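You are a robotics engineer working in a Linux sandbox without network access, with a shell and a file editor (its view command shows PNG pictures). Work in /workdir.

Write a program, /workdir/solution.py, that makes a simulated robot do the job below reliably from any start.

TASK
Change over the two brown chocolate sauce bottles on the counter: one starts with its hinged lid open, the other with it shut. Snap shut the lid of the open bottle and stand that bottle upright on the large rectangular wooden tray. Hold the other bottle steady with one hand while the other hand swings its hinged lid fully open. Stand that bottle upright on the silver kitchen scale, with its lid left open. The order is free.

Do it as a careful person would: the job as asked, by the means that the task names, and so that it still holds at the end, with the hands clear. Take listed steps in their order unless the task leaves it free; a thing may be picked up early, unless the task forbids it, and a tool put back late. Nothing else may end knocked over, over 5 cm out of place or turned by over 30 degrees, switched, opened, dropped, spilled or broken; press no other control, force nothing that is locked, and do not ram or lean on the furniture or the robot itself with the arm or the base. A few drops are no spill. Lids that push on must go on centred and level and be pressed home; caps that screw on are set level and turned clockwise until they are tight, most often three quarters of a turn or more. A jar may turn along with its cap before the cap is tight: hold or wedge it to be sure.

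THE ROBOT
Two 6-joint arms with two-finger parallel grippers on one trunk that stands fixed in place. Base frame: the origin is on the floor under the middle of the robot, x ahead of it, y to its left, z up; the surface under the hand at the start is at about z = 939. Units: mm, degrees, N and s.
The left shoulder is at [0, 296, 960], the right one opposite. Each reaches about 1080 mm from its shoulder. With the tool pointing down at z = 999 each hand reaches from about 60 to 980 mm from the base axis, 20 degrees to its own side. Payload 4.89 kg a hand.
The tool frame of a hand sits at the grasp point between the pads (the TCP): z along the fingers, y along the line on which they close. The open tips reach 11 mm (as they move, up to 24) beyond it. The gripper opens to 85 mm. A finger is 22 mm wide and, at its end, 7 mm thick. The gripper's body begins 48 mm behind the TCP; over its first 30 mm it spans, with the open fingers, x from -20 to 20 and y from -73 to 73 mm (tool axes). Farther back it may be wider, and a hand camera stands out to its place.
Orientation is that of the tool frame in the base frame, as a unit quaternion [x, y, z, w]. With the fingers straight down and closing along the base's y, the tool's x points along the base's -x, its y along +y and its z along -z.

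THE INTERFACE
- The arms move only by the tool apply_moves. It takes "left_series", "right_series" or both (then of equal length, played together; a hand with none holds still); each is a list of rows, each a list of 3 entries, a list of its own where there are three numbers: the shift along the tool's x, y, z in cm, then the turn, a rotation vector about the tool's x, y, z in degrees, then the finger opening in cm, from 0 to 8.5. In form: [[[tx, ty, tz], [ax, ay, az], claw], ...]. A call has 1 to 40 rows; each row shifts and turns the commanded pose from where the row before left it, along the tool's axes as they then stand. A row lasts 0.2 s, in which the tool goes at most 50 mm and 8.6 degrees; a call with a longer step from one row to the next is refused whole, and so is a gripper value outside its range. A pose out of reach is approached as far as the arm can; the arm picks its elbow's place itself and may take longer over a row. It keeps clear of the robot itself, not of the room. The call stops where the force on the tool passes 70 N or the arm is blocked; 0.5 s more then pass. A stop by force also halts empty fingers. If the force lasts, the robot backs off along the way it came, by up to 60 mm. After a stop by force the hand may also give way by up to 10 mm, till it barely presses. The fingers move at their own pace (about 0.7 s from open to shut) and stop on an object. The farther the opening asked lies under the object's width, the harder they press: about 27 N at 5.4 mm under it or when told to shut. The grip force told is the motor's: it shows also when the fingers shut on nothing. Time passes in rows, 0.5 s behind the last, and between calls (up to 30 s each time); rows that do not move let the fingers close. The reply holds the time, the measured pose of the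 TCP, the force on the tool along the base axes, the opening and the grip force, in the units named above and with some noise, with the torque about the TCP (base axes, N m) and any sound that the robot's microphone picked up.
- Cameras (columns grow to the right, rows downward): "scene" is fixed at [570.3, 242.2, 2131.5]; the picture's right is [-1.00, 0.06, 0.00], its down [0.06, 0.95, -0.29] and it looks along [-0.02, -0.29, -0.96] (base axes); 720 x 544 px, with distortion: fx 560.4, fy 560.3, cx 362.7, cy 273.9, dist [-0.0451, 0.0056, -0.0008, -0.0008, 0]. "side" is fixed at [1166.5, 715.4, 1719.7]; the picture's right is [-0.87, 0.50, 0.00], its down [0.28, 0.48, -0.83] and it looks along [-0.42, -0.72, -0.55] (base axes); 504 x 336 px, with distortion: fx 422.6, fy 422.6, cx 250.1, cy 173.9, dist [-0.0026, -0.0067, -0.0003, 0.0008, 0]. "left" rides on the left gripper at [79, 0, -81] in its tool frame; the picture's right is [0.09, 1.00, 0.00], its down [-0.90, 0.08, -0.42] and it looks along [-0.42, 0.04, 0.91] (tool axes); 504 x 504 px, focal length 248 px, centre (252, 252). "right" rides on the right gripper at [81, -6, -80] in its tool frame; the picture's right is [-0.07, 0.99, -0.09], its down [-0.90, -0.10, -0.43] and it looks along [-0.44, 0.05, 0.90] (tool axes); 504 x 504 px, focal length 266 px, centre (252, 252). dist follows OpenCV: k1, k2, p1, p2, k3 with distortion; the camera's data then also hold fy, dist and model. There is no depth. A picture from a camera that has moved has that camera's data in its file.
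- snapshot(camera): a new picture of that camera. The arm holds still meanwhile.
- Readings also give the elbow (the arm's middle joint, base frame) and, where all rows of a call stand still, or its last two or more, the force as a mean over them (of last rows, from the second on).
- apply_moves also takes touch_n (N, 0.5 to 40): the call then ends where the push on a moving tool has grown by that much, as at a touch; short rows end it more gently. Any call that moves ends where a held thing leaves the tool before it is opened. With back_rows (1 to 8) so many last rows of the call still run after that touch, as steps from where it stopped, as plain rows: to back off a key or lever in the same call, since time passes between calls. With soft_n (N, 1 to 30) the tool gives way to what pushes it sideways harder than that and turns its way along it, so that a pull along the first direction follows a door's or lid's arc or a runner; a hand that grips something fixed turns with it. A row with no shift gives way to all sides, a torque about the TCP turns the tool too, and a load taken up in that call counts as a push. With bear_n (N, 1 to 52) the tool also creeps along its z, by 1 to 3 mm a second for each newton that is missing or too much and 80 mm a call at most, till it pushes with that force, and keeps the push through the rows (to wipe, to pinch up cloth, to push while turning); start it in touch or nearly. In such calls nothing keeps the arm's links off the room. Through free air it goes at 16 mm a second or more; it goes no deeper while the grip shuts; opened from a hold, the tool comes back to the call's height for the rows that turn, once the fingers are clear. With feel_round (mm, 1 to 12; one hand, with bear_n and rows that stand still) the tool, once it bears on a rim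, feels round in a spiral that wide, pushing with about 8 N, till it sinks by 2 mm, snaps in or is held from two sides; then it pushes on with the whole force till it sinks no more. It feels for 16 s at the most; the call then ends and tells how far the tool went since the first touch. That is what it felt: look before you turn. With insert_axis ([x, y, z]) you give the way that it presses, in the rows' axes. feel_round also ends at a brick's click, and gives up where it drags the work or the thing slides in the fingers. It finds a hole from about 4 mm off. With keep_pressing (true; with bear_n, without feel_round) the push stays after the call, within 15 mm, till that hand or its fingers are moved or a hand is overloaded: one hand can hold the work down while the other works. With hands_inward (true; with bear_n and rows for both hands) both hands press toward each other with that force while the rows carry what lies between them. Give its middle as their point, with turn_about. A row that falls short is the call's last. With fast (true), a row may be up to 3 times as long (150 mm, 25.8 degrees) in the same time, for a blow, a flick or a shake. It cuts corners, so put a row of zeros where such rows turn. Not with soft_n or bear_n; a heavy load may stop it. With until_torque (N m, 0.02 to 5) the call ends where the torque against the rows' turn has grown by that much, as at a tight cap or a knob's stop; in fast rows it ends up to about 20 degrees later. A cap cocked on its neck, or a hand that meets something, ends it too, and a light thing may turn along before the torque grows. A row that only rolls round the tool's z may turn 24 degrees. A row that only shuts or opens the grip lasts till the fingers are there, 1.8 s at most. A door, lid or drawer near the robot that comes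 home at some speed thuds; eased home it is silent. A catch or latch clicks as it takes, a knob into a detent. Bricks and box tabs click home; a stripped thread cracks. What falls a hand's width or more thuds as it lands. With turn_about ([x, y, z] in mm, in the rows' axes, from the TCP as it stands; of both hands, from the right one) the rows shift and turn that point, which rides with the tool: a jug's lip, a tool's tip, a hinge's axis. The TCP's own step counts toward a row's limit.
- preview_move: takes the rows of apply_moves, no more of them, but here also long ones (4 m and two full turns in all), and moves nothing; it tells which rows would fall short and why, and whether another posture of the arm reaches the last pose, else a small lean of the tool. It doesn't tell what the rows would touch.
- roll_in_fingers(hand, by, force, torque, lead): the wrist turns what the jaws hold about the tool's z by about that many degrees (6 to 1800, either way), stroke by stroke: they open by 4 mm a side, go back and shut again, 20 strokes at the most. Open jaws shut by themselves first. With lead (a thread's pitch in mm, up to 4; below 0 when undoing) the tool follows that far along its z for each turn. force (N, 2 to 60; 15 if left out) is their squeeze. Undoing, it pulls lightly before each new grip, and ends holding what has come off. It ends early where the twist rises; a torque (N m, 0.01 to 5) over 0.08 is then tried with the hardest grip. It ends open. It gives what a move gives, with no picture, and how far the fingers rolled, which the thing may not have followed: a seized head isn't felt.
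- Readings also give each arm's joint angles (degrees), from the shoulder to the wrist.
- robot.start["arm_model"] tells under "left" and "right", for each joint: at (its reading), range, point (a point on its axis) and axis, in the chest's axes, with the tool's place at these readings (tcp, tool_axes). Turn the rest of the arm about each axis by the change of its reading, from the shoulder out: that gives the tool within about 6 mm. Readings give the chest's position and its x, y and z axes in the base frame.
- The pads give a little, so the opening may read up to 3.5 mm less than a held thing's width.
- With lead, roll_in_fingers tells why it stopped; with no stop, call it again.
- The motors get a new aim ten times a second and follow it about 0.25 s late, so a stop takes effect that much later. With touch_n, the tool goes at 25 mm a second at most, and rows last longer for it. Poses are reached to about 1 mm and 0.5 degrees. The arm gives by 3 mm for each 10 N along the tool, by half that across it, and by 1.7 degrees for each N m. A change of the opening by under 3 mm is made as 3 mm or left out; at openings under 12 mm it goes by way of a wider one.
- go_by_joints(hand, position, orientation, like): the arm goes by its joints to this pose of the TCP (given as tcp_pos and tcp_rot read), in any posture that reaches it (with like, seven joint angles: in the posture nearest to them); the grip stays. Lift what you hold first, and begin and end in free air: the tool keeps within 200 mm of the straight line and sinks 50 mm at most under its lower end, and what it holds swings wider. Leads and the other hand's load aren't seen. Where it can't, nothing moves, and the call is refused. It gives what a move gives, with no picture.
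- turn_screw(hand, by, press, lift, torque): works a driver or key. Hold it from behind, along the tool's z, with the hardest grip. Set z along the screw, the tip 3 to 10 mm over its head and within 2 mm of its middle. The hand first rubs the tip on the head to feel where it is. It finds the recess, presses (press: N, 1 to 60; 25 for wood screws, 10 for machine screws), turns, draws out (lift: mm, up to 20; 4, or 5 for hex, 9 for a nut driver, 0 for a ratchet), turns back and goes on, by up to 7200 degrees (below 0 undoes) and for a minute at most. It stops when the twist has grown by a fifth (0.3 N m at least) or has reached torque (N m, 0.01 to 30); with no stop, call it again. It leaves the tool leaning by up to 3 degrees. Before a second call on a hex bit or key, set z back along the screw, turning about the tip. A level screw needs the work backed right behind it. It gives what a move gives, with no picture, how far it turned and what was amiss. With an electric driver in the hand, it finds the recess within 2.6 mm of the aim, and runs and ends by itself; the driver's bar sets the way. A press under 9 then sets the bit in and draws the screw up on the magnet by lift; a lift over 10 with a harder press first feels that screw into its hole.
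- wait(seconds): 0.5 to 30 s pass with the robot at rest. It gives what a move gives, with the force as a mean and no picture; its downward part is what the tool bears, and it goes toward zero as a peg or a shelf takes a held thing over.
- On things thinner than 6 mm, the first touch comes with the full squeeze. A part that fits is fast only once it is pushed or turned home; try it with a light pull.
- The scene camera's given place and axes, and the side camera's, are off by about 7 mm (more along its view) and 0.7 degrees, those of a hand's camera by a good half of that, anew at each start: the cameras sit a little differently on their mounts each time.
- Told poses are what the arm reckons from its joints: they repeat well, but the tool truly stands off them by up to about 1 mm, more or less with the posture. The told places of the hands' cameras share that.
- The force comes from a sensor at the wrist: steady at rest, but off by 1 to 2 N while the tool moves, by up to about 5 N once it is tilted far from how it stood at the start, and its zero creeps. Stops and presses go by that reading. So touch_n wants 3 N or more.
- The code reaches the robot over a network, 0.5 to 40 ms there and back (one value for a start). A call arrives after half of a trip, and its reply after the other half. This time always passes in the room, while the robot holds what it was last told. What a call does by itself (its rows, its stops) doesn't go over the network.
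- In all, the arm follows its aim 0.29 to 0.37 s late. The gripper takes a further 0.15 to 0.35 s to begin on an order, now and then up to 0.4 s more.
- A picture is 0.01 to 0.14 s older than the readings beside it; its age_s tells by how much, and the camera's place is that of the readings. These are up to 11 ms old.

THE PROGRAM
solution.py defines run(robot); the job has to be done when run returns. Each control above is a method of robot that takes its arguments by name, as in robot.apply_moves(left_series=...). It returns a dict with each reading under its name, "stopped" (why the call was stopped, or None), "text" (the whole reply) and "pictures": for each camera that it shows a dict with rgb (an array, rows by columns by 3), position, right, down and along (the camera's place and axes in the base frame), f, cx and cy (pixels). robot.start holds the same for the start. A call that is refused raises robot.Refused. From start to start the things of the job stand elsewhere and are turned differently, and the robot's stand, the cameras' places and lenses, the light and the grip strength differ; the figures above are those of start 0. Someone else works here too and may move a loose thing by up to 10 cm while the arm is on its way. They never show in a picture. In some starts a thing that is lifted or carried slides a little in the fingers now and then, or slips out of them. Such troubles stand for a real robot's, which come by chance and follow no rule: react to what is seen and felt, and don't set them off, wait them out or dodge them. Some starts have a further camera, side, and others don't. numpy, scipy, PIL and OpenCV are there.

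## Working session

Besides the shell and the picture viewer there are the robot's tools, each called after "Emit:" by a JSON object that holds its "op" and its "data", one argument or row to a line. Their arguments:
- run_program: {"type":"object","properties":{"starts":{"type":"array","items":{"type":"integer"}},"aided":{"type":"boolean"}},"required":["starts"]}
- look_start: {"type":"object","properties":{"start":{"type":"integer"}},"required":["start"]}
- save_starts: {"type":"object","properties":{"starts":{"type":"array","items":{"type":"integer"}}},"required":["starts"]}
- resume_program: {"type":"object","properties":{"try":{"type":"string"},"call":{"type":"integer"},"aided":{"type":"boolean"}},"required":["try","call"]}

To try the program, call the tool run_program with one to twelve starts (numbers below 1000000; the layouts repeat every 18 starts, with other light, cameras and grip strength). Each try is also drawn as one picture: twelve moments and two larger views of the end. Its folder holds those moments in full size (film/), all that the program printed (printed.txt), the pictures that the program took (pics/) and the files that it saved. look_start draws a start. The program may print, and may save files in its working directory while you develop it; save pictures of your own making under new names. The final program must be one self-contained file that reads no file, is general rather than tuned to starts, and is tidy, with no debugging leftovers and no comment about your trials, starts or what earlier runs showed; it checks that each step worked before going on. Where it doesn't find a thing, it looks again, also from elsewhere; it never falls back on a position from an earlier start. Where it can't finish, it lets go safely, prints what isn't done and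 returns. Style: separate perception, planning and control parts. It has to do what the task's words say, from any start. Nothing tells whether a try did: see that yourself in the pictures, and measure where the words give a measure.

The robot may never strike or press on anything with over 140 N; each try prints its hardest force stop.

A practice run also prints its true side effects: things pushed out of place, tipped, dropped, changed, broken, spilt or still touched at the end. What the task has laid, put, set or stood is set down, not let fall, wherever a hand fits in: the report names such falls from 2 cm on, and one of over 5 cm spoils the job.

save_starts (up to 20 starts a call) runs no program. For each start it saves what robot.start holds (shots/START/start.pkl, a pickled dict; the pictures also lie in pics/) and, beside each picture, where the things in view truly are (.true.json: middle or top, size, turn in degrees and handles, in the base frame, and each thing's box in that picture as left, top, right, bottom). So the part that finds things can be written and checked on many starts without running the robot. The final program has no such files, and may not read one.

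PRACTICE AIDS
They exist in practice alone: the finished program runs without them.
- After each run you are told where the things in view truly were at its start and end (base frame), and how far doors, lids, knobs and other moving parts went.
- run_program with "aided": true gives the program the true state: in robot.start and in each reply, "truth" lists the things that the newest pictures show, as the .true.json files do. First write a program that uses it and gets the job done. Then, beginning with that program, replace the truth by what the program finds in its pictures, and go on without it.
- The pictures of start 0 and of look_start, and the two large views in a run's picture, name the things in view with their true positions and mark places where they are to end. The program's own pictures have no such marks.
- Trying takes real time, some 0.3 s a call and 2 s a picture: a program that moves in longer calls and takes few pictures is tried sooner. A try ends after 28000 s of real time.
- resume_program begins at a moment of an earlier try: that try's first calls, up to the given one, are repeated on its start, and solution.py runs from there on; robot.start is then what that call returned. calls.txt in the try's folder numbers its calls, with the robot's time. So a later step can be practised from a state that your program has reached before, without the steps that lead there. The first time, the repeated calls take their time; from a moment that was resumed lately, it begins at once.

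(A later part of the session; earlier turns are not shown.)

```bash
cd /workdir && cat src/c_bottle.py src/c_eyes.py
```

```text
# ======================================================================================================
# Perception: the bottles, by fitting their outline to pictures
# ======================================================================================================

def section(height, half_depth, half_width, squareness=2.0):
    c, s, _ = heading(np.arange(0.0, 360.0, 11.25)).T
    radius = (np.abs(c) ** squareness + np.abs(s) ** squareness) ** (-1.0 / squareness)
    return np.column_stack([half_depth * radius * c, half_width * radius * s, np.full_like(c, height)])


def bottle_model():
    """The corners of the bottle's convex parts, which of them ride on the lid, and each part's share of them.

    The parts are the tab, the lid, the belly, two stages of the shoulder and the cap.
    """
    body = [section(*row) for row in BODY_SECTIONS]
    cap = [section(height, CAP_RADIUS, CAP_RADIUS) for height in (CAP_BOTTOM, CAP_TOP)]
    lid = [cap[1], section(LID_TOP - 1.2, CAP_RADIUS, CAP_RADIUS), section(LID_TOP, CAP_RADIUS - 1.2, CAP_RADIUS - 1.2)]
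    tab = [[x, y * TAB_WIDTH / 2, z] for x in (CAP_RADIUS - 2.0, TAB_END) for y in (-1, 1) for z in TAB_LEVELS]
    parts = [np.vstack(part) for part in (tab, lid, body[:3], body[2:5], body[4:], cap)]
    ends = np.cumsum([0] + [len(part) for part in parts])
    return np.vstack(parts), np.arange(ends[-1]) < ends[2], [slice(a, b) for a, b in zip(ends, ends[1:])]


CORNERS, ON_LID, PARTS = bottle_model()


class BottleView:
    """A picture with the layers that tell the bottles' dark red plastic from the counter, tray and robot."""

    def __init__(self, picture, tray, counter_z):
        self.picture, self.seen = picture, picture.seen.copy()
        r, g, b = np.moveaxis(np.exp(picture.colour), 2, 0)
        self.tone = r - 2.5 * g + 0.5 * b
        red, yellow = (cv2.GaussianBlur(layer, (0, 0), 1.0) for layer in (picture.red, picture.yellow))
        self.likeness = ramp(red, 0.04, 0.13) * ramp(-picture.light, 0.1, 0.35)
        box = [(x * (tray.size[0] / 2 + 15.0), y * (tray.size[1] / 2 + 15.0), counter_z + z)
               for x in (-1, 1) for y in (-1, 1) for z in (0.0, TRAY_RIM)]
        over_tray = np.zeros(picture.shape, np.uint8)
        corners = picture.project(tray.centre + np.array(box) @ turn(2, tray.yaw).T)
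        cv2.fillConvexPoly(over_tray, cv2.convexHull(np.int32(corners)), 1)
        wood = (over_tray > 0) & (red > 0.1) & (picture.light > -1.1) & (picture.seen > 0)
        if wood.sum() > 3000:
            hue = red - yellow
            unlike = np.median(picture.light[wood]) - picture.light + 4.0 * np.maximum(hue - np.median(hue[wood]), 0.0)
            self.likeness *= np.where(over_tray, ramp(unlike, 0.4, 0.75), 1.0)

    def leave_out(self, bottle):
        """Take no more notice of the pixels that this other bottle covers."""
        self.seen *= 1 - cv2.dilate(silhouette(self.picture, bottle), disc(2))


def outlines(picture, bottle):
    """The pixels of all the model's corners and, for each part, the indices of those on its outline."""
    pixels = picture.project(bottle.place(CORNERS, ON_LID)).astype(np.float32)
    return pixels, [part.start + cv2.convexHull(pixels[part], returnPoints=False)[:, 0] for part in PARTS]


def silhouette(picture, bottle, part_count=len(PARTS)):
    pixels, hulls = outlines(picture, bottle)
    mask = np.zeros(picture.shape, np.uint8)
    for hull in hulls[:part_count]:
        cv2.fillConvexPoly(mask, np.int32(np.rint(pixels[hull])), 1)
    return mask


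def agreement(views, bottle):
    """How much the pixels that the bottle would cover speak for it, and how many they are.

    Pixels of another colour count less against the lid and the belly, which gleam or carry labels.
    """
    total = area = 0.0
    for view in views:
        pixels, hulls = outlines(view.picture, bottle)
        left, top = np.clip(pixels.min(axis=0), 0, view.picture.shape[::-1]).astype(int)
        right, bottom = np.clip(pixels.max(axis=0) + 2, 0, view.picture.shape[::-1]).astype(int)
        if right > left and bottom > top:
            against = np.zeros((bottom - top, right - left), np.float32)
            for hull, weight in zip(hulls, (0.4, 0.4, 0.4, 1.0, 1.0, 0.7)):
                cv2.fillConvexPoly(against, np.int32(8 * (pixels[hull] - (left, top))), weight, cv2.LINE_8, 3)
            seen, likeness = view.seen[top:bottom, left:right] * (against > 0), view.likeness[top:bottom, left:right]
            total += np.sum(seen * (likeness - against * (1.0 - likeness)))
            area += seen.sum()
    return total, area


def nudged(bottle, change):
    """The bottle shifted by change[:3], turned about its middle by change[3:6], with its lid and size changed."""
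    spin = turn(0, change[3]) @ turn(1, change[4]) @ turn(2, change[5])
    middle = bottle.at(80.0)
    return Bottle(middle + spin @ (bottle.foot - middle) + change[:3], spin @ bottle.axes,
                  bottle.lid + change[6], bottle.size + change[7])


def climb(views, bottle, steps=(8.0, 4.0, 2.0)):
    """Improve a bottle's level place, turn and lid angle by trial steps; gives its votes and the bottle."""
    best = agreement(views, bottle)[0]
    for step in steps:
        changes = [sign * step * gain * np.eye(8)[index]
                   for index, gain in ((0, 1.0), (1, 1.0), (5, 1.5), (6, 2.0)) for sign in (-1, 1)]
        for _ in range(6):
            before = best
            for change in changes:
                trial = nudged(bottle, change)
                votes = agreement(views, trial)[0] if 0.0 <= trial.lid <= LID_OPEN else -np.inf
                if votes > best:
                    best, bottle = votes, trial
            if best == before:
                break
    return best, bottle


def standing_places(views, feet):
    """For each of a grid of places, how much (-1 to 1) it looks as if a bottle stood there."""
    feet_in_rows = feet.reshape(feet.shape[0], -1, 1, 3)

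    def likeness_at(offsets):
        total = weight = 0.0
        for view in views:
            pixels = view.picture.project(feet_in_rows + offsets).reshape(feet.shape[0], -1, 2)
            total = total + view.picture.at_pixels(view.likeness * view.seen, pixels)
            weight = weight + view.picture.at_pixels(view.seen, pixels)
        total, weight = (layer.reshape(*feet.shape[:2], -1).sum(axis=2) for layer in (total, weight))
        return total / np.maximum(weight, 0.6 * len(offsets))

    inside = np.vstack([section(height, 10.0, 10.0)[::8] for height in (10.0, 50.0, 90.0, 115.0, 140.0, 165.0)])
    return likeness_at(inside) - 0.8 * likeness_at(section(125.0, 62.0, 62.0)[::2])


def find_standing(views, feet, size):
    """The upright bottle that best explains the pictures, at or near one of a grid of places."""
    votes = standing_places(views, feet)
    foot = feet[np.unravel_index(np.argmax(cv2.GaussianBlur(votes, (0, 0), 1.0)), votes.shape)]
    trials = [Bottle(foot, turn(2, front), lid, size) for front in np.arange(0.0, 360.0, 20.0)
              for lid in (10.0, 75.0, 140.0)]
    trials.sort(key=lambda bottle: -agreement(views, bottle)[0])
    trials = trials[:3] + [nudged(trials[0], 180.0 * np.eye(8)[5])]
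    return max((climb(views, trial) for trial in trials), key=lambda found: found[0])[1]


def look_alikes(views, bottle):
    """The same body either way round, each with the best low lid and the best raised one."""
    for trial in (bottle, replace(bottle, axes=bottle.axes @ turn(2, 180.0))):
        for lids in (np.arange(0.0, 46.0, 9.0), np.arange(60.0, LID_OPEN + 1.0, 10.0)):
            yield max((replace(trial, lid=lid) for lid in lids), key=lambda option: agreement(views, option)[0])


def label_votes(view, bottle):
    """How much (-1 to 1) the view shows the white label on the hinge's side and none on the other side."""
    _, half_depth, half_width, squareness = BODY_SECTIONS[1]
    rings = np.stack([section(height, half_depth, half_width, squareness)
                      for height in np.linspace(LABEL_LEVELS[0] + 6.0, LABEL_LEVELS[1] - 6.0, 9)])
    points = rings[:, np.abs(rings[0, :, 1]) < LABEL_WIDTH / 2 - 5.0]
    normals = np.sign(points) * np.abs(points / [half_depth, half_width, np.inf]) ** (squareness - 1.0)
    normals = (normals / [half_depth, half_width, 1.0]) @ bottle.axes.T
    picture, places = view.picture, bottle.place(points)
    rays, pixels = picture.position - places, picture.project(places)
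    facing = np.sum(rays * normals, axis=2) / np.linalg.norm(rays, axis=2) / np.linalg.norm(normals, axis=2)
    covered = silhouette(picture, bottle) * view.seen > 0
    if not covered.any():
        return 0.0
    white = ramp(picture.at_pixels(picture.light, pixels) - np.percentile(picture.light[covered], 25), 0.85, 1.25)
    weights = ramp(facing, 0.18, 0.4) * picture.at_pixels(view.seen * (1 - silhouette(picture, bottle, 2)), pixels)
    return 2.0 * np.mean(weights * np.sign(points[..., 0]) * (1.0 - 2.0 * white))


def edge_matches(view, bottle, reach):
    """Points on the model's outline, their outward normals in the picture, and the edges found along these."""
    pixels, hulls = outlines(view.picture, bottle)
    first, second, shares = [], [], []
    for hull in hulls:
        ring = np.append(hull, hull[0])
        run = np.append(0.0, np.cumsum(np.linalg.norm(np.diff(pixels[ring], axis=0), axis=1)))
        stations = np.interp(np.arange(0.7, run[-1], 2.5), run, np.arange(len(ring)))
        index = np.minimum(stations.astype(int), len(hull) - 1)
        first, second, shares = first + [ring[index]], second + [ring[index + 1]], shares + [stations - index]
    first, second, shares = np.concatenate(first), np.concatenate(second), np.concatenate(shares)[:, None]
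    along = pixels[second] - pixels[first]
    spots = pixels[first] + shares * along
    normals = along[:, ::-1] * [1, -1] / np.maximum(np.linalg.norm(along, axis=1, keepdims=True), 1e-6)
    points = CORNERS[first] + shares * (CORNERS[second] - CORNERS[first])
    usable = ~((points[:, 0] < 0) & (np.abs(points[:, 1]) < LABEL_WIDTH / 2 + 6.0)
               & (points[:, 2] > LABEL_LEVELS[0] - 6.0) & (points[:, 2] < LABEL_LEVELS[1] + 6.0))
    for hull in hulls:
        sides = np.roll(pixels[hull], -1, axis=0) - pixels[hull]
        beside = (spots + 1.5 * normals)[:, None] - pixels[hull]
        usable &= (sides[:, 0] * beside[..., 1] - sides[:, 1] * beside[..., 0]).min(axis=1) < 0
    steps = np.arange(-reach - 1.0, reach + 1.01, 0.5)
    lines = spots[:, None] + steps[:, None] * normals[:, None]
    usable &= view.picture.at_pixels(view.seen, lines).min(axis=1) > 0.99
    tone = view.picture.at_pixels(view.tone, lines)
    fall = np.maximum(tone[:, :-4] - tone[:, 4:], 0.0)
    steps = steps[2:-2]
    peak = steps[np.argmax(fall * np.exp(-0.5 * (steps / reach) ** 2), axis=1)]
    around = fall ** 3 * (np.abs(steps - peak[:, None]) <= 1.5) + 1e-12
    offsets = around @ steps / around.sum(axis=1)
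    weights = ramp(fall.max(axis=1), 0.04, 0.15)
    return [array[usable] for array in
            (points, ON_LID[first], normals, spots + offsets[:, None] * normals, weights)]


def edge_support(view, bottle):
    """How many points of the bottle's outline lie on edges in the view, and how many are in sight."""
    points, on_lid, normals, edges, weights = edge_matches(view, bottle, 2.5)
    misses = np.sum(normals * (view.picture.project(bottle.place(points, on_lid)) - edges), axis=1)
    return np.sum((np.abs(misses) < 1.6) & (weights > 0.2)), len(points)


def refine(views, bottle, spread, mount_spread=np.zeros(6), reaches=(8.0, 6.0, 4.0, 3.0, 2.5, 2.5)):
    """Fit the outline to the edges in pictures of one camera; gives the bottle and the camera's mount.

    `spread` and `mount_spread` tell how far each of the values (see `nudged` and `Picture`) may be off.
    """
    spreads, first_mount = np.append(spread, mount_spread), views[0].picture.mount
    free = np.diag(spreads)[spreads > 0]
    values = np.zeros(len(free))

    def unpack(values):
        change = values @ free
        return nudged(bottle, change[:8]), first_mount + change[8:]

    def misses(values, matches):
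        trial, mount = unpack(values)
        return np.concatenate([np.sum(normals * (view.picture.project(trial.place(points, on_lid), mount) - edges), 1)
                               for view, (points, on_lid, normals, edges, _) in zip(views, matches)])

    for reach in reaches:
        trial, mount = unpack(values)
        remount(views, mount)
        matches = [edge_matches(view, trial, reach) for view in views]
        weights = np.concatenate([match[4] for match in matches])
        for _ in range(3):
            miss = misses(values, matches)
            slopes = np.column_stack([(misses(values + 1e-3 * unit, matches) - miss) / 1e-3 for unit in np.eye(len(free))])
            weighted = slopes.T * weights / (1.0 + (miss / (0.4 * reach)) ** 2) / 2.0 ** 2
            values = values - np.linalg.solve(weighted @ slopes + np.eye(len(free)), weighted @ miss + values)
    remount(views, first_mount)
    trial, mount = unpack(values)
    return replace(trial, lid=float(np.clip(trial.lid, 0.0, LID_OPEN))), mount


def remount(views, mount):
    for view in views:
        view.picture.mount = mount


def fit_score(views, bottle):
    """How well edges and labels speak for a bottle; minus infinity unless every view bears it out."""
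    hits, counts = np.array([edge_support(view, bottle) for view in views]).T
    votes, area = agreement(views, bottle)
    if hits.sum() < max(0.45 * counts.sum(), 25.0) or np.any(hits < 0.3 * counts - 5.0) or votes < 0.1 * area:
        return -np.inf
    return np.sum(2.0 * hits - counts) + 50.0 * sum(label_votes(view, bottle) for view in views)


@dataclass
class Scene:
    counter_z: float = ROUGH_COUNTER_Z
    counter: Rectangle = None
    tray: Rectangle = None
    scale: Rectangle = None
    clutter: np.ndarray = None

    @property
    def pan(self):
        return self.scale.centre + heading(self.scale.yaw) * PAN_OFFSET + UP * (self.counter_z + SCALE_TOP)

    @property
    def controls(self):
        """The strip of the scale that holds its display and buttons."""
        return Rectangle(self.scale.centre - heading(self.scale.yaw) * 85.0, self.scale.yaw, (50.0, SCALE_SIZE[1]))

    def is_on(self, goal, feet):
        """Whether bottles with these feet would stand wholly on the "tray" or the "scale"."""
        if goal == "scale":
            return level_distance(feet, self.pan) < 30.0
        return self.tray.depth_of(feet) > TRAY_WALL + BODY_WIDTH / 2

    def grounded(self, points):
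        """The points, each moved to the height of the surface there."""
        rise = TRAY_FLOOR * (self.tray.depth_of(points) > 0) + SCALE_TOP * (self.scale.depth_of(points) > 0)
        return points * [1, 1, 0] + UP * np.asarray(self.counter_z + rise)[..., None]


def pair_up(known, spotted):
    """For each of the two known bottles the spotted one that it most likely is, or None."""
    def distances(order):
        return [level_distance(seen.foot, bottle.foot) if seen else np.inf for bottle, seen in zip(known, order)]

    spotted = (spotted + [None, None])[:2]
    order = min((spotted, spotted[::-1]), key=lambda order: np.sqrt(np.minimum(distances(order), 200.0)).sum())
    return [seen if distance < 200.0 else None for seen, distance in zip(order, distances(order))]


class Eyes:
    """Takes pictures and keeps what they told about the scene and about the cameras' own mounts."""

    HAND_MOUNT_SPREAD = np.array([4.0, 4.0, 7.0, 0.4, 0.4, 0.4])

    def __init__(self, robot, robot_spheres):
        self.robot, self.robot_spheres = robot, robot_spheres
        self.fixed_cameras = [camera for camera in ("scene", "side") if camera in robot.start["pictures"]]
        self.scene, self.mounts = Scene(), {}
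        self.counter_colours = {camera: [] for camera in (*self.fixed_cameras, *HANDS)}

    def picture(self, camera):
        hidden = [self.robot_spheres(hand)[:9] if hand == camera else self.robot_spheres(hand) + [0, 0, 0, 8.0]
                  for hand in HANDS]
        data = self.robot.snapshot(camera=camera)["pictures"][camera]
        return Picture(data, self.scene.counter_z, self.mounts.get(camera, np.zeros(6)), np.vstack(hidden),
                       self.counter_colours[camera])

    def view(self, picture, others=()):
        view = BottleView(picture, self.scene.tray, self.scene.counter_z)
        for other in others:
            view.leave_out(other)
        return view

    def read_scene(self, picture, bottles=()):
        """Take over what an overview shows of the counter, tray and scale; tells whether all are known now."""
        scene, z, picture = self.scene, self.scene.counter_z, copy(picture)
        for bottle in bottles:
            picture.seen = picture.seen * (1 - cv2.dilate(silhouette(picture, bottle), disc(5)))
        scene.counter = scene.counter or find_counter(picture, z)
        scene.tray = find_tray(picture, z, scene.tray) or scene.tray
        scene.scale = scene.tray and find_scale(picture, z, scene.tray, scene.scale) or scene.scale
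        return bool(scene.counter and scene.scale)

    def spot_bottles(self, picture, size=1.0, on_goals=False):
        """The one or two things in an overview that look most like bottles standing on the counter (or a goal)."""
        scene, view, bottles = self.scene, self.view(picture), []
        feet = scene.grounded(Grid((380.0, -520.0), (1150.0, 560.0), 7.0).points)
        for _ in range(5):
            bottle = find_standing([view], feet, size)
            votes, area = agreement([view], bottle)
            score = votes / max(area, 100.0) + standing_places([view], bottle.foot[None, None])[0, 0]
            in_tray, on_scale = scene.tray.depth_of(bottle.foot), scene.scale.depth_of(bottle.foot)
            if score > 0.5 and on_goals and (in_tray > TRAY_WALL + BODY_DEPTH / 2 or on_scale > 0.0):
                bottles.append((score, bottle))
            elif score > 0.5 and max(in_tray, on_scale) < -5.0 and scene.counter.depth_of(bottle.foot) > -20.0:
                bottles.append((score - (bottle.foot[1] / 500.0) ** 4, bottle))
            view.leave_out(bottle)
        return [bottle for _, bottle in sorted(bottles, key=lambda found: -found[0])][:2]

    def read_clutter(self, picture, bottles):
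        scene, z = self.scene, self.scene.counter_z
        known = (scene.tray.depth_of(ROOM.points) > 0) | (scene.scale.depth_of(ROOM.points) > 0)
        for bottle in bottles:
            known |= picture.plan(silhouette(picture, bottle), ROOM, z) > 0
        strange = find_clutter(picture, z) & (scene.counter.depth_of(ROOM.points) > 35.0)
        scene.clutter = opened(strange & (ROOM.distance_to(known) > 35.0), 5)

    def study(self, hand, views, rough):
        """Find a bottle, and with it how the hand's camera really sits, from views that differ in turn and tilt."""
        if len(views) < 2:
            return None
        feet = self.scene.grounded(Grid.around(rough.foot, 60.0, 5.0).points)
        found, first_mount = [], views[0].picture.mount
        for trial in look_alikes(views, find_standing(views, feet, rough.size)):
            bottle, mount = refine(views, trial, [20, 20, 10, 0, 0, 20, 20, 0.02], self.HAND_MOUNT_SPREAD,
                                   (12.0, 12.0, 8.0, 8.0, 6.0, 4.0, 3.0, 2.5, 2.5))
            remount(views, mount)
            found.append((fit_score(views, bottle), bottle, mount))
            remount(views, first_mount)
        score, bottle, mount = max(found, key=lambda option: option[0])
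        if score < 0.0:
            return None
        self.mounts[hand] = mount
        return bottle

    def align(self, bottles):
        """Correct the counter's height and the scene camera's place by bottles whose true places are known."""
        self.scene.counter_z += np.mean([(bottle.foot - self.scene.grounded(bottle.foot))[2] for bottle in bottles])
        picture = self.picture("scene")
        view, reach = self.view(picture), int(0.04 * picture.focal[0])
        expected = np.float32(np.max([silhouette(picture, bottle) for bottle in bottles], axis=0))
        votes = cv2.matchTemplate(np.pad(np.float32((view.likeness - 0.3) * view.seen), reach), expected, cv2.TM_CCORR)
        if votes.max() > 0.05 * expected.sum():
            shift = np.array(np.unravel_index(np.argmax(votes), votes.shape))[::-1] - reach
            depth = (bottles[0].at(CAP_TOP / 2) - picture.position) @ picture.axes[:, 2]
            self.mounts["scene"] = np.append(-shift * depth / picture.focal, np.zeros(4))

    def find_near(self, views, expected):
        """The upright bottle at, or else near, the place where it's expected, if the views show one clearly."""
        for reach in (25.0, 130.0) if views else ():
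            feet = self.scene.grounded(Grid.around(expected.foot, reach, 5.0).points)
            trials = (expected, *look_alikes(views, find_standing(views, feet, expected.size)))
            fits = [refine(views, trial, [10, 10, 1.5, 0, 0, 15, 15, 0])[0] for trial in trials]
            score, bottle = max(((fit_score(views, fit), fit) for fit in fits), key=lambda option: option[0])
            if np.isfinite(score) and level_distance(bottle.foot, expected.foot) < 1.5 * reach:
                return bottle
        return None

    @staticmethod
    def confirms(view, bottle):
        """Whether a view from close by shows the bottle standing as expected."""
        seen, _ = refine([view], bottle, [4, 4, 1, 0, 0, 4, 4, 0])
        return (level_distance(seen.foot, bottle.foot) < 7.0 and abs(wrap(seen.front - bottle.front)) < 10.0
                and np.isfinite(fit_score([view], seen)))
```

```bash
cd /workdir && cat src/d_plan.py src/e_arms.py
```

```text
# ======================================================================================================
# Planning: the arms' reach and clearance, grasps, lid strokes, and where to work and to set down
# ======================================================================================================

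WIDE_OPEN = 85.0
TRAVEL_HEIGHT = 250.0      # above what a bottle stands on: clears a lid that stands straight up
CLUTTER_HEIGHT = 160.0     # taken for all that isn't part of the job
TIP_EDGE = np.array([-11.0, 0.0, 24.0])  # the upper edge of the shut fingertips, in tool axes
HOLD_PITCH, SHUT_PITCH, PRY_PITCH = 42.0, 40.0, 20.0


@dataclass(frozen=True, eq=False)
class Pose:
    """A pose of the tool with the fingers closing level; `position` may hold many places at once."""
    position: np.ndarray
    azimuth: float
    pitch: float = 90.0

    @property
    def axes(self):
        return tool_axes(self.azimuth, self.pitch)

    def moved(self, shift):
        return replace(self, position=self.position + shift)

    def backed(self, distance):
        return self.moved(-distance * self.axes[:, 2])

    def raised_to(self, z):
        return replace(self, position=np.maximum(self.position, [-np.inf, -np.inf, z]))

    def toward(self, other, share):
        return Pose(self.position + share * (other.position - self.position),
                    self.azimuth + share * (other.azimuth - self.azimuth),
                    self.pitch + share * (other.pitch - self.pitch))


@dataclass(frozen=True)
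class Grasp:
    """A way to hold an upright bottle; the azimuth counts from the bottle's front."""
    azimuth: float
    pitch: float
    height: float
    short_of_axis: float
    width: float
    opening: float
    run_up: float
    gap: float    # between the carried bottle and what it passes over
    strip: float  # how far the loosened fingers slide down to come free of rims

    def pose(self, foot, front, size):
        azimuth = front + self.azimuth
        return Pose(foot + size * (UP * self.height - heading(azimuth) * self.short_of_axis), azimuth, self.pitch)

    def pose_on(self, bottle):
        return self.pose(bottle.foot, bottle.front, bottle.size)

    def carried(self, bottle, pose):
        """The bottle as it is when the hand that holds it has this pose."""
        front = pose.azimuth - self.azimuth
        return replace(bottle, foot=pose.position - self.pose(0.0, front, bottle.size).position, axes=turn(2, front))


def cap_grasp(azimuth, pitch=90.0):
    return Grasp(azimuth, pitch, 169.0, 0.0, width=2 * CAP_RADIUS, opening=66.0, run_up=58.0, gap=8.0, strip=5.0)


def body_grasp(azimuth):
    return Grasp(azimuth, HOLD_PITCH, 91.0, 12.0, width=BODY_DEPTH, opening=WIDE_OPEN, run_up=75.0, gap=12.0, strip=0.0)


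SHIFTING_GRASPS = ([(cap_grasp(a), 0.0) for a in (0.0, 180.0)] + [(body_grasp(a), 100.0) for a in (90.0, -90.0)]
                   + [(cap_grasp(a, 70.0), 150.0) for a in (0.0, 180.0)])  # each with its cost


class ArmModel:
    """One arm in the posture that it starts in: elbow up, wrist not flipped."""

    def __init__(self, hand, start):
        model, chest_axes = start["arm_model"][hand], np.array(start["chest axes"])
        points = start["chest position"] + np.array(model["point"] + [model["tcp"]]) @ chest_axes
        axes = np.array(model["axis"]) @ chest_axes
        self.side, self.base = SIDE[hand], points[0]
        self.limits = np.delete(np.array(model["range"]), 2, axis=0)
        self.upper_arm = np.linalg.norm(np.cross(points[3] - points[1], axes[1]))
        self.forearm = np.linalg.norm(np.cross(points[4] - points[3], axes[1]))
        self.forearm_offset, self.wrist_offset = (points[[4, 5]] - points[0]) @ axes[1]
        self.wrist_link = abs((points[6] - points[5]) @ axes[5])
        self.tool_length = abs((points[7] - points[5]) @ axes[6])

    def swing(self, pose):
        """The azimuth of the plane in which the arm bends."""
        reach = pose.backed(self.tool_length).position - self.base
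        span = np.maximum(level_distance(reach, 0.0), abs(self.wrist_offset) + 1.0)
        return azimuth_of(reach) - np.degrees(np.arcsin(self.wrist_offset / span))

    def unwound(self, pose):
        """The same pose, its azimuth counted so that the last joint is within half a turn of its middle."""
        swing = float(self.swing(pose))
        return replace(pose, azimuth=swing + wrap(pose.azimuth - swing))

    def posture(self, pose):
        """Whether the pose is well within the joints' ranges, and the places of the elbow and wrist."""
        tool, swing = pose.axes, self.swing(pose)
        ahead, left = heading(swing), heading(swing + 90.0)
        link = np.cross(tool[:, 2], left)
        link /= np.maximum(np.linalg.norm(link, axis=-1, keepdims=True), 1e-6)
        wrist = pose.backed(self.tool_length).position - self.wrist_link * link
        out, high = np.sum((wrist - self.base) * ahead, axis=-1), (wrist - self.base)[..., 2]
        a, b = self.upper_arm, self.forearm
        bend = np.arccos(np.clip((out ** 2 + high ** 2 - a * a - b * b) / (2 * a * b), -1.0, 1.0))
        lean = np.arctan2(out, high) - np.arctan2(b * np.sin(bend), a + b * np.cos(bend))
        nod = lean + bend + np.arctan2(link[..., 2], np.sum(link * ahead, axis=-1))
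        sway = np.arccos(np.clip(-self.side * left @ tool[:, 2], -1.0, 1.0))
        roll = self.side * np.arctan2(-link @ tool[:, 1], -link @ tool[:, 0])
        joints = np.degrees(np.stack([-self.side * np.radians(swing), lean, bend, nod, sway, roll], axis=-1))
        margin = np.array([5.0, 5.0, 14.0, 5.0, 12.0, 8.0])
        fine = np.all((joints > self.limits[:, 0] + margin) & (joints < self.limits[:, 1] - margin), axis=-1)
        elbow = (self.base + self.forearm_offset * left
                 + a * (np.sin(lean)[..., None] * ahead + np.cos(lean)[..., None] * UP))
        return fine & (joints[..., 4] > 22.0) & (out > 120.0), elbow, wrist, left

    def reaches(self, *poses):
        return np.all(np.broadcast_arrays(*(self.posture(pose)[0] for pose in poses)), axis=0)

    def spheres(self, pose, opening=WIDE_OPEN):
        """Spheres (x, y, z, radius) that cover the fingers (the first eight), hand, camera, wrist and forearm."""
        half = opening / 2
        finger = [(half + 3, 14 - 0.15 * opening, 15), (half + 7, -6 - 0.15 * opening, 17),
                  (half + 20, -42, 22), (36 + 0.2 * opening, -68, 25)]
        hand = np.array([(0, sign * y, z, r) for y, z, r in finger for sign in (-1, 1)]
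                        + [(0, 0, -72, 30), (0, 0, -110, 44), (0, 0, -150, 44), (0, 0, -195, 46), (0, 0, -242, 52),
                           (0, 0, -275, 46), (50, 0, -95, 14), (84, 0, -88, 21)], float)
        centres = list(np.moveaxis(pose.position[..., None, :] + hand[:, :3] @ pose.axes.T, -2, 0))
        _, elbow, wrist, left = self.posture(pose)
        across = (self.forearm_offset - self.wrist_offset) * left
        centres += [wrist + share * across for share in (0.0, 0.5, 1.0, 1.25)]
        centres += [elbow + share * (wrist + across - elbow) for share in (0.8, 0.6, 0.4, 0.2, 0.0)]
        radii = np.concatenate([hand[:, 3], [62, 48, 55, 50], [48, 48, 50, 56, 70]])
        centres = np.stack(centres, axis=-2)
        return np.concatenate([centres, np.broadcast_to(radii[:, None], (*centres.shape[:-1], 1))], axis=-1)


def gap_between(spheres, others):
    distance = np.linalg.norm(spheres[..., :, None, :3] - others[..., None, :, :3], axis=-1)
    return (distance - spheres[..., :, None, 3] - others[..., None, :, 3]).min(axis=(-2, -1))


class Obstacles:
    """What stands on the counter, as flat-topped outlines of a few heights."""

    def __init__(self, scene, bottles):
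        self.counter_z = scene.counter_z
        in_tray = scene.tray.depth_of(ROOM.points)
        walls = (in_tray > -8.0) & (in_tray < TRAY_WALL + 8.0)
        lengthwise = np.abs((ROOM.points - scene.tray.centre) @ heading(scene.tray.yaw))
        outlines = [(scene.scale.depth_of(ROOM.points) > -8.0, SCALE_TOP + 3.0), (in_tray > 0.0, TRAY_FLOOR),
                    (walls, TRAY_SIDE), (walls & (lengthwise > scene.tray.size[0] / 2 - TRAY_WALL - 8.0), TRAY_RIM),
                    (scene.clutter, CLUTTER_HEIGHT)]
        for bottle in bottles:
            for part in (~ON_LID, ON_LID):
                points = bottle.place(CORNERS, ON_LID)[part]
                mask = np.zeros(ROOM.shape, np.uint8)
                cells = np.rint((points[:, :2] - ROOM.low) / ROOM.cell)[:, ::-1]
                cv2.fillConvexPoly(mask, cv2.convexHull(np.int32(cells)), 1)
                outlines.append((mask > 0, points[:, 2].max() - self.counter_z))
        self.levels = [(ROOM.distance_to(mask), self.counter_z + height) for mask, height in outlines]

    def clearance(self, spheres):
        gaps = [np.hypot(ROOM.read(distance, spheres), np.maximum(spheres[..., 2] - top, 0.0))
                for distance, top in self.levels]
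        return (np.min(gaps + [spheres[..., 2] - self.counter_z], axis=0) - spheres[..., 3]).min(axis=-1)

    def lift_needed(self, spheres):
        """How far a set of spheres has to be raised to clear everything."""
        lifts = []
        for distance, top in self.levels:
            overlap = spheres[..., 3] ** 2 - ROOM.read(distance, spheres) ** 2
            lifts.append(np.where(overlap > 0.0, top + np.sqrt(np.abs(overlap)) - spheres[..., 2], -np.inf))
        return np.max(lifts, axis=(0, -1))

    def highest_near(self, points, reach):
        return np.max([np.where(ROOM.read(distance, points) < reach, top, self.counter_z)
                       for distance, top in self.levels], axis=0)

    def room_around(self, feet):
        """The level distance from a bottle's foot to the nearest thing that rises above that foot."""
        return np.min([np.where(feet[..., 2] < top - 4.0, ROOM.read(distance, feet), 1e4)
                       for distance, top in self.levels], axis=0)


def shortfall(value, wanted):
    return np.maximum(wanted - value, 0.0)


def crowding(clearance):
    """A cost that grows slowly as a clearance gets small, and steeply once it is almost gone."""
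    return 3.0 * shortfall(clearance, 35.0) + 100.0 * shortfall(clearance, 10.0)


def tip_pose(foot, push, pitch, ahead, height, size=1.0):
    """Shut fingers pointing along `push`, their upper edge `ahead` of a bottle's axis and `height` over its foot."""
    edge = foot + size * (heading(push) * ahead + UP * height)
    return Pose(edge - tool_axes(push, pitch) @ TIP_EDGE, push, pitch)


@dataclass(frozen=True, eq=False)
class WorkPlan:
    """Where a bottle is to stand for the work on its lid, and who takes it there with which grasp, if anyone."""
    foot: np.ndarray
    front: float
    holder: str
    hold: Grasp
    mover: str = None
    grasp: Grasp = None


def work_cost(arms, obstacles, holder, hold, feet, front, size, stroke):
    """The cost of holding a bottle at each of these places, while the other hand does `stroke` on its lid."""
    pose = hold.pose(feet, front, size)
    poses = (pose, pose.backed(hold.run_up), pose.backed(hold.run_up).raised_to(feet[0, 2] + TRAVEL_HEIGHT))
    holding = arms[holder].spheres(pose)
    fine = arms[holder].reaches(*poses)
    gap = np.min([obstacles.clearance(arms[holder].spheres(p)) for p in poses], axis=0)
    if stroke is not None:
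        arm = arms[OTHER[holder]]
        push, pitch = (front + 180.0, PRY_PITCH) if stroke == "open" else (front, SHUT_PITCH)
        for ahead, height in ((-85.0, TRAVEL_HEIGHT), (-85.0, 158.0), (-20.0, 158.0), (45.0, 190.0)):
            tip = tip_pose(feet, push, pitch, ahead, height, size)
            spheres = arm.spheres(tip, 0.0)
            fine = fine & arm.reaches(tip)
            gap = np.min([gap, obstacles.clearance(spheres), gap_between(spheres[:, 8:], holding[:, 8:])], axis=0)
    slant = abs(wrap(pose.azimuth + 45.0 * SIDE[holder]))
    return np.where(fine, crowding(gap) + 2.0 * slant + 20.0 * shortfall(30.0, slant) * (stroke is not None), np.inf)


def shift_cost(arm, obstacles, grasp, bottle, feet, front):
    """The cost of taking a bottle in a straight line to each of these places."""
    take, put = grasp.pose_on(bottle), grasp.pose(feet, front, bottle.size)
    poses = [take, take.backed(grasp.run_up), put, put.backed(grasp.run_up)]
    if not arm.reaches(*poses[:2]):
        return np.full(len(feet), np.inf)
    cost = sum(crowding(obstacles.clearance(arm.spheres(pose, grasp.opening))) for pose in poses) / 2
    shares = np.linspace(0.0, 1.0, 12)[:, None, None]
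    room = obstacles.room_around(bottle.foot + shares * (feet - bottle.foot)).min(axis=0)
    blocked = room < min(60.0, obstacles.room_around(bottle.foot)) - 3.0
    cost = cost + blocked * (500.0 if grasp.height > CAP_BOTTOM else 200.0)
    cost = cost + 0.1 * level_distance(bottle.foot, arm.base) + 0.5 * level_distance(feet, bottle.foot)
    return np.where(arm.reaches(*poses), cost, np.inf)


def plan_work(arms, scene, obstacles, bottle, holder, stroke):
    """The best way to get a bottle into the holder's hand, with room for `stroke` ("open", "shut" or None)."""
    options = []
    for side in (90.0, -90.0):
        hold = body_grasp(side)
        cost = work_cost(arms, obstacles, holder, hold, bottle.foot[None], bottle.front, bottle.size, stroke)[0]
        options.append((cost, WorkPlan(bottle.foot, bottle.front, holder, hold)))
    feet = Grid((420.0, -420.0), (860.0, 421.0), 15.0).points.reshape(-1, 3) + UP * scene.counter_z
    room, inland = obstacles.room_around(feet), scene.counter.depth_of(feet)
    free = (room > 55.0) & (inland > 65.0)
    feet, tight = feet[free], (2.0 * shortfall(room, 95.0) + 1.5 * shortfall(inland, 140.0))[free]
    hold = body_grasp(SIDE[holder] * (90.0 if stroke == "open" else -90.0))
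    for slant in (20.0, 32.0, 45.0, 58.0, 70.0) if len(feet) else ():
        front = wrap(-SIDE[holder] * slant - hold.azimuth)
        working = tight + work_cost(arms, obstacles, holder, hold, feet, front, bottle.size, stroke)
        for mover in HANDS:
            for grasp, extra in SHIFTING_GRASPS:
                cost = working + extra + shift_cost(arms[mover], obstacles, grasp, bottle, feet, front)
                best = np.argmin(cost)
                options.append((cost[best] + 15.0 * (mover != holder),
                                WorkPlan(feet[best], front, holder, hold, mover, grasp)))
    cost, plan = min(options, key=lambda option: option[0])
    return plan if cost < 2000.0 else None


def plan_setdown(arms, hands, scene, obstacles, goal, size):
    """The best hand, place for the bottle's foot and azimuth of the holding hand, on the "tray" or the "scale"."""
    if goal == "scale":
        feet, off_centre = scene.pan[None], 0.0
    else:
        feet = Grid.around(scene.tray.centre, 240.0, 8.0).points.reshape(-1, 3) + UP * (scene.counter_z + TRAY_FLOOR)
        feet = feet[scene.tray.depth_of(feet) > TRAY_WALL + BODY_WIDTH / 2 + 10.0]
        off_centre = 0.3 * level_distance(feet, scene.tray.centre) + 6.0 * shortfall(scene.tray.depth_of(feet), 100.0)
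    options = []
    for hand in hands:
        for azimuth in np.arange(-100.0, 101.0, 10.0):
            hold = body_grasp(0.0)
            pose = hold.pose(feet, azimuth, size)
            poses = (pose, pose.backed(hold.run_up), pose.moved(UP * (TRAY_RIM + hold.gap - TRAY_FLOOR)))
            gap = np.min([obstacles.clearance(arms[hand].spheres(p)) for p in poses], axis=0)
            cost = (off_centre + crowding(gap) + 0.5 * np.abs(wrap(azimuth - azimuth_of(feet - arms[hand].base)))
                    + 0.2 * level_distance(feet, arms[hand].base) + 1e4 * (obstacles.room_around(feet) < 37.0))
            cost = np.where(arms[hand].reaches(*poses), cost, np.inf)
            options.append((cost.min(), hand, feet[np.argmin(cost)], azimuth))
    cost, *plan = min(options, key=lambda option: option[0])
    return plan if cost < 2500.0 else None


def plan_carry(arm, scene, obstacles, grasp, bottle, foot, front):
    """Poses that take a held bottle to just above a place: low over what lies on the way, and round what is tall.

    Also gives those of the poses under which the bottle would find level ground. None if no way is in reach.
    """
    take, put = arm.unwound(grasp.pose_on(bottle)), arm.unwound(grasp.pose(foot, front, bottle.size))
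    span, swing = level_distance(foot, bottle.foot), put.azimuth - take.azimuth
    shares = np.linspace(0.0, 1.0, int(max(span / 8.0, abs(swing) / 7.0)) + 2)[:, None]
    fronts = take.azimuth - grasp.azimuth + shares[:, 0] * swing
    bulges = min(span, 300.0) * np.array([0.0, -0.25, 0.25, -0.5, 0.5, -0.8, 0.8, -1.2, 1.2])
    early, late = (bulge.ravel() for bulge in np.meshgrid(bulges, bulges))
    aside = 3.0 * shares * (1.0 - shares) * ((1.0 - shares) * early + shares * late)
    line = bottle.foot + shares * (foot - bottle.foot)
    feet = scene.grounded(line[:, None] + aside[..., None] * heading(azimuth_of(foot - bottle.foot) + 90.0))
    steps = level_distance(np.diff(feet, axis=0, prepend=feet[:1]), 0.0)
    run = np.cumsum(steps, axis=0)

    soles = feet + np.multiply.outer([-1.0, 1.0], heading(fronts + 90.0)[:, None] * (BODY_WIDTH - BODY_DEPTH) / 2)
    room = obstacles.room_around(soles).min(axis=0) - 4.0
    reach = np.minimum(np.minimum(room[0] + 0.3 * run, room[-1] + 0.3 * (run[-1] - run)), BODY_DEPTH / 2 + 16.0)
    levels = obstacles.highest_near(soles, np.maximum(reach, BODY_DEPTH / 2)).max(axis=0) + grasp.gap
    lid = (bottle.place(UP * CAP_TOP, on_lid=True) - bottle.foot) @ bottle.axes
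    for level, places, azimuth in zip(levels, feet, fronts):
        hand = arm.spheres(grasp.pose(places, azimuth, bottle.size), grasp.width) + [0.0, 0.0, 0.0, 6.0]
        top = np.insert(places + turn(2, azimuth) @ lid, 3, TAB_END + 6.0, axis=1)
        np.maximum(level, places[:, 2] + obstacles.lift_needed(np.hstack([hand, top[:, None]])), out=level)
    heights = np.max(levels - np.abs(run[:, None] - run), axis=1) - feet[..., 2]

    poses = [grasp.pose(places + UP * height[:, None], azimuth, bottle.size)
             for places, height, azimuth in zip(feet, heights, fronts)]
    risk = (1.0 + heights / 15.0 + shortfall(50.0, heights) / 5.0 + 5.0 * (scene.controls.depth_of(feet) > -40.0)
            + shortfall(room, 70.0) / 40.0 * (heights < grasp.gap + 1.0)
            + shortfall(scene.counter.depth_of(feet), 70.0) + shortfall(300.0, np.abs(feet[..., 1])) / 30.0)
    costs = np.where(arm.reaches(*poses), np.sum(steps * risk, axis=0), np.inf)
    best = np.argmin(costs)
    if np.isinf(costs[best]):
        return None
    poses, feet = [replace(pose, position=pose.position[best]) for pose in poses], feet[:, best]
    level_ground = (room[:, best] > BODY_DEPTH / 2 + 8.0) & ((scene.scale.depth_of(feet) < 0) | scene.is_on("scale", feet))
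    level_ground[[0, -1]] = True
    return poses, [pose for pose, level in zip(poses, level_ground) if level]


def view_pose(arm, foot, aside, pitch):
    """A pose that shows a bottle to the hand's camera, turned and tilted as nearly as asked as the arm allows."""
    outward = float(azimuth_of(foot - arm.base))
    for change in np.arange(0.0, 61.0, 5.0):
        tilted = max(pitch - change, 40.0)
        for share in (1.0, 0.75, 0.5) if change < 40.0 else (0.25, 0.0):
            azimuth = outward + share * aside
            back = (TRAVEL_HEIGHT - 130.0) * np.tan(np.radians(0.8 * (90.0 - tilted)))
            pose = Pose(foot + UP * TRAVEL_HEIGHT - heading(azimuth) * back, azimuth, tilted)
            if arm.reaches(pose):
                return pose
    return None


def overhead(arm, pose, counter_z):
    """A pose in reach above this one, from which the hand and the camera under it pass over the bottles."""
    z = counter_z + TRAVEL_HEIGHT + 2.0 * shortfall(pose.pitch, 40.0)
    return next(filter(arm.reaches, (pose.backed(back).raised_to(z) for back in (0.0, 40.0, 80.0))), None)


def rest_pose(hand, counter_z):
    return Pose(np.array([330.0, SIDE[hand] * 330.0, counter_z + 330.0]), 0.0)


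def lookout_pose(hand, counter_z):
    """A pose from which the hand's camera takes in most of the counter."""
    return Pose(np.array([500.0, SIDE[hand] * 130.0, counter_z + 430.0]), 0.0)


# ======================================================================================================
# Control: moving the arms
# ======================================================================================================

class Trouble(Exception):
    """A step didn't work as planned; the job looks afresh and tries again."""


class Arms:
    """Takes the hands through poses, and keeps their latest readings."""

    ROW_SHIFT, ROW_TURN, ROWS_PER_CALL = 40.0, 8.0, 40

    def __init__(self, robot):
        self.robot, self.reading = robot, robot.start
        self.models = {hand: ArmModel(hand, robot.start) for hand in HANDS}
        self.opening = {hand: min(self.width(hand), WIDE_OPEN) for hand in HANDS}
        self.aim = {hand: self.measured(hand) for hand in HANDS}

    def measured(self, hand):
        return (np.array(self.reading[f"{hand}_tcp_pos"], float),
                Rotation.from_quat(self.reading[f"{hand}_tcp_rot"]).as_matrix())

    def pose(self, hand, aimed=False):
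        position, axes = self.aim[hand] if aimed else self.measured(hand)
        azimuth = float(azimuth_of(axes[:, 1])) - 90.0
        pitch = np.degrees(np.arctan2(-axes[2, 2], axes[:, 2] @ heading(azimuth)))
        return self.models[hand].unwound(Pose(position, azimuth, pitch))

    def width(self, hand):
        return self.reading[f"{hand}_grip_width"]

    def grips(self, hand):
        """Whether the fingers are shut on something."""
        return self.opening[hand] == 0.0 and self.width(hand) > 10.0

    def force(self, hand):
        return np.array(self.reading[f"{hand}_ft_force"], float)

    def spheres(self, hand):
        return self.models[hand].spheres(self.pose(hand), self.width(hand))

    def heard(self, sound):
        return sound in self.reading["text"].lower()

    def move(self, hand, poses, step=ROW_SHIFT, opening=None, loaded=False):
        """Go through the poses. A `loaded` hand presses on something, and goes on from its aim, not its place."""
        if opening is not None:
            self.opening[hand] = opening
        if self._play({hand: self._rows(hand, poses, step, loaded)}):
            raise Trouble(f"the {hand} arm was {self.reading['stopped']}")
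        if not loaded and np.linalg.norm(self.measured(hand)[0] - poses[-1].position) > 10.0:
            raise Trouble(f"the {hand} arm fell short of its aim")

    def move_both(self, poses):
        if self._play({hand: self._rows(hand, poses[hand], self.ROW_SHIFT, False) for hand in HANDS}):
            raise Trouble(f"the arms were {self.reading['stopped']}")

    def feel(self, hand, poses, force, step, loaded=False):
        """Go through the poses till the push on the tool has grown by `force`; tells whether it did."""
        return self._play({hand: self._rows(hand, poses, step, loaded)}, touch_n=force)

    def lower(self, hand, depth, force):
        return self.feel(hand, [self.pose(hand).moved(-depth * UP)], force, step=3.0)

    def grip(self, hand, opening):
        self.opening[hand] = opening
        self.settle(hand)

    def settle(self, hand):
        self._play({hand: [self._still(hand)] * 3})

    def _still(self, hand):
        return [[0.0, 0.0, 0.0], [0.0, 0.0, 0.0], self.opening[hand] / 10.0]

    def _rows(self, hand, poses, step, loaded):
        if not loaded:
            self.aim[hand] = self.measured(hand)
        (position, axes), last, rows = self.aim[hand], self.pose(hand, aimed=True), []
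        for pose in map(self.models[hand].unwound, poses):
            angle = np.hypot(pose.azimuth - last.azimuth, pose.pitch - last.pitch)
            count = int(max(np.linalg.norm(pose.position - last.position) / step, angle / self.ROW_TURN)) + 1
            for index in range(1, count + 1):
                target = last.toward(pose, index / count)
                twist = Rotation.from_matrix(axes.T @ target.axes).as_rotvec(degrees=True)
                twist *= min(1.0, 8.5 / max(np.linalg.norm(twist), 1e-9))
                shift = axes.T @ (target.position - position)
                rows.append([(shift / 10.0).tolist(), twist.tolist(), self.opening[hand] / 10.0])
                position, axes = target.position, axes @ Rotation.from_rotvec(twist, degrees=True).as_matrix()
            last = pose
        self.aim[hand] = position, axes
        return rows

    def _play(self, rows, **options):
        """Send rows for one or both hands; tells whether the robot stopped early."""
        count = max(map(len, rows.values()))
        rows = {hand: series + [self._still(hand)] * (count - len(series)) for hand, series in rows.items()}
        for first in range(0, count, self.ROWS_PER_CALL):
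            series = {f"{hand}_series": rows[hand][first:first + self.ROWS_PER_CALL] for hand in rows}
            try:
                self.reading = self.robot.apply_moves(**series, **options)
            except self.robot.Refused as refusal:
                raise Trouble(f"a move was refused ({refusal})") from refusal
            if "out of reach" in self.reading["text"]:
                raise Trouble("a pose was out of reach")
            if self.reading["stopped"]:
                self.aim.update({hand: self.measured(hand) for hand in rows})
                return True
        return False
```

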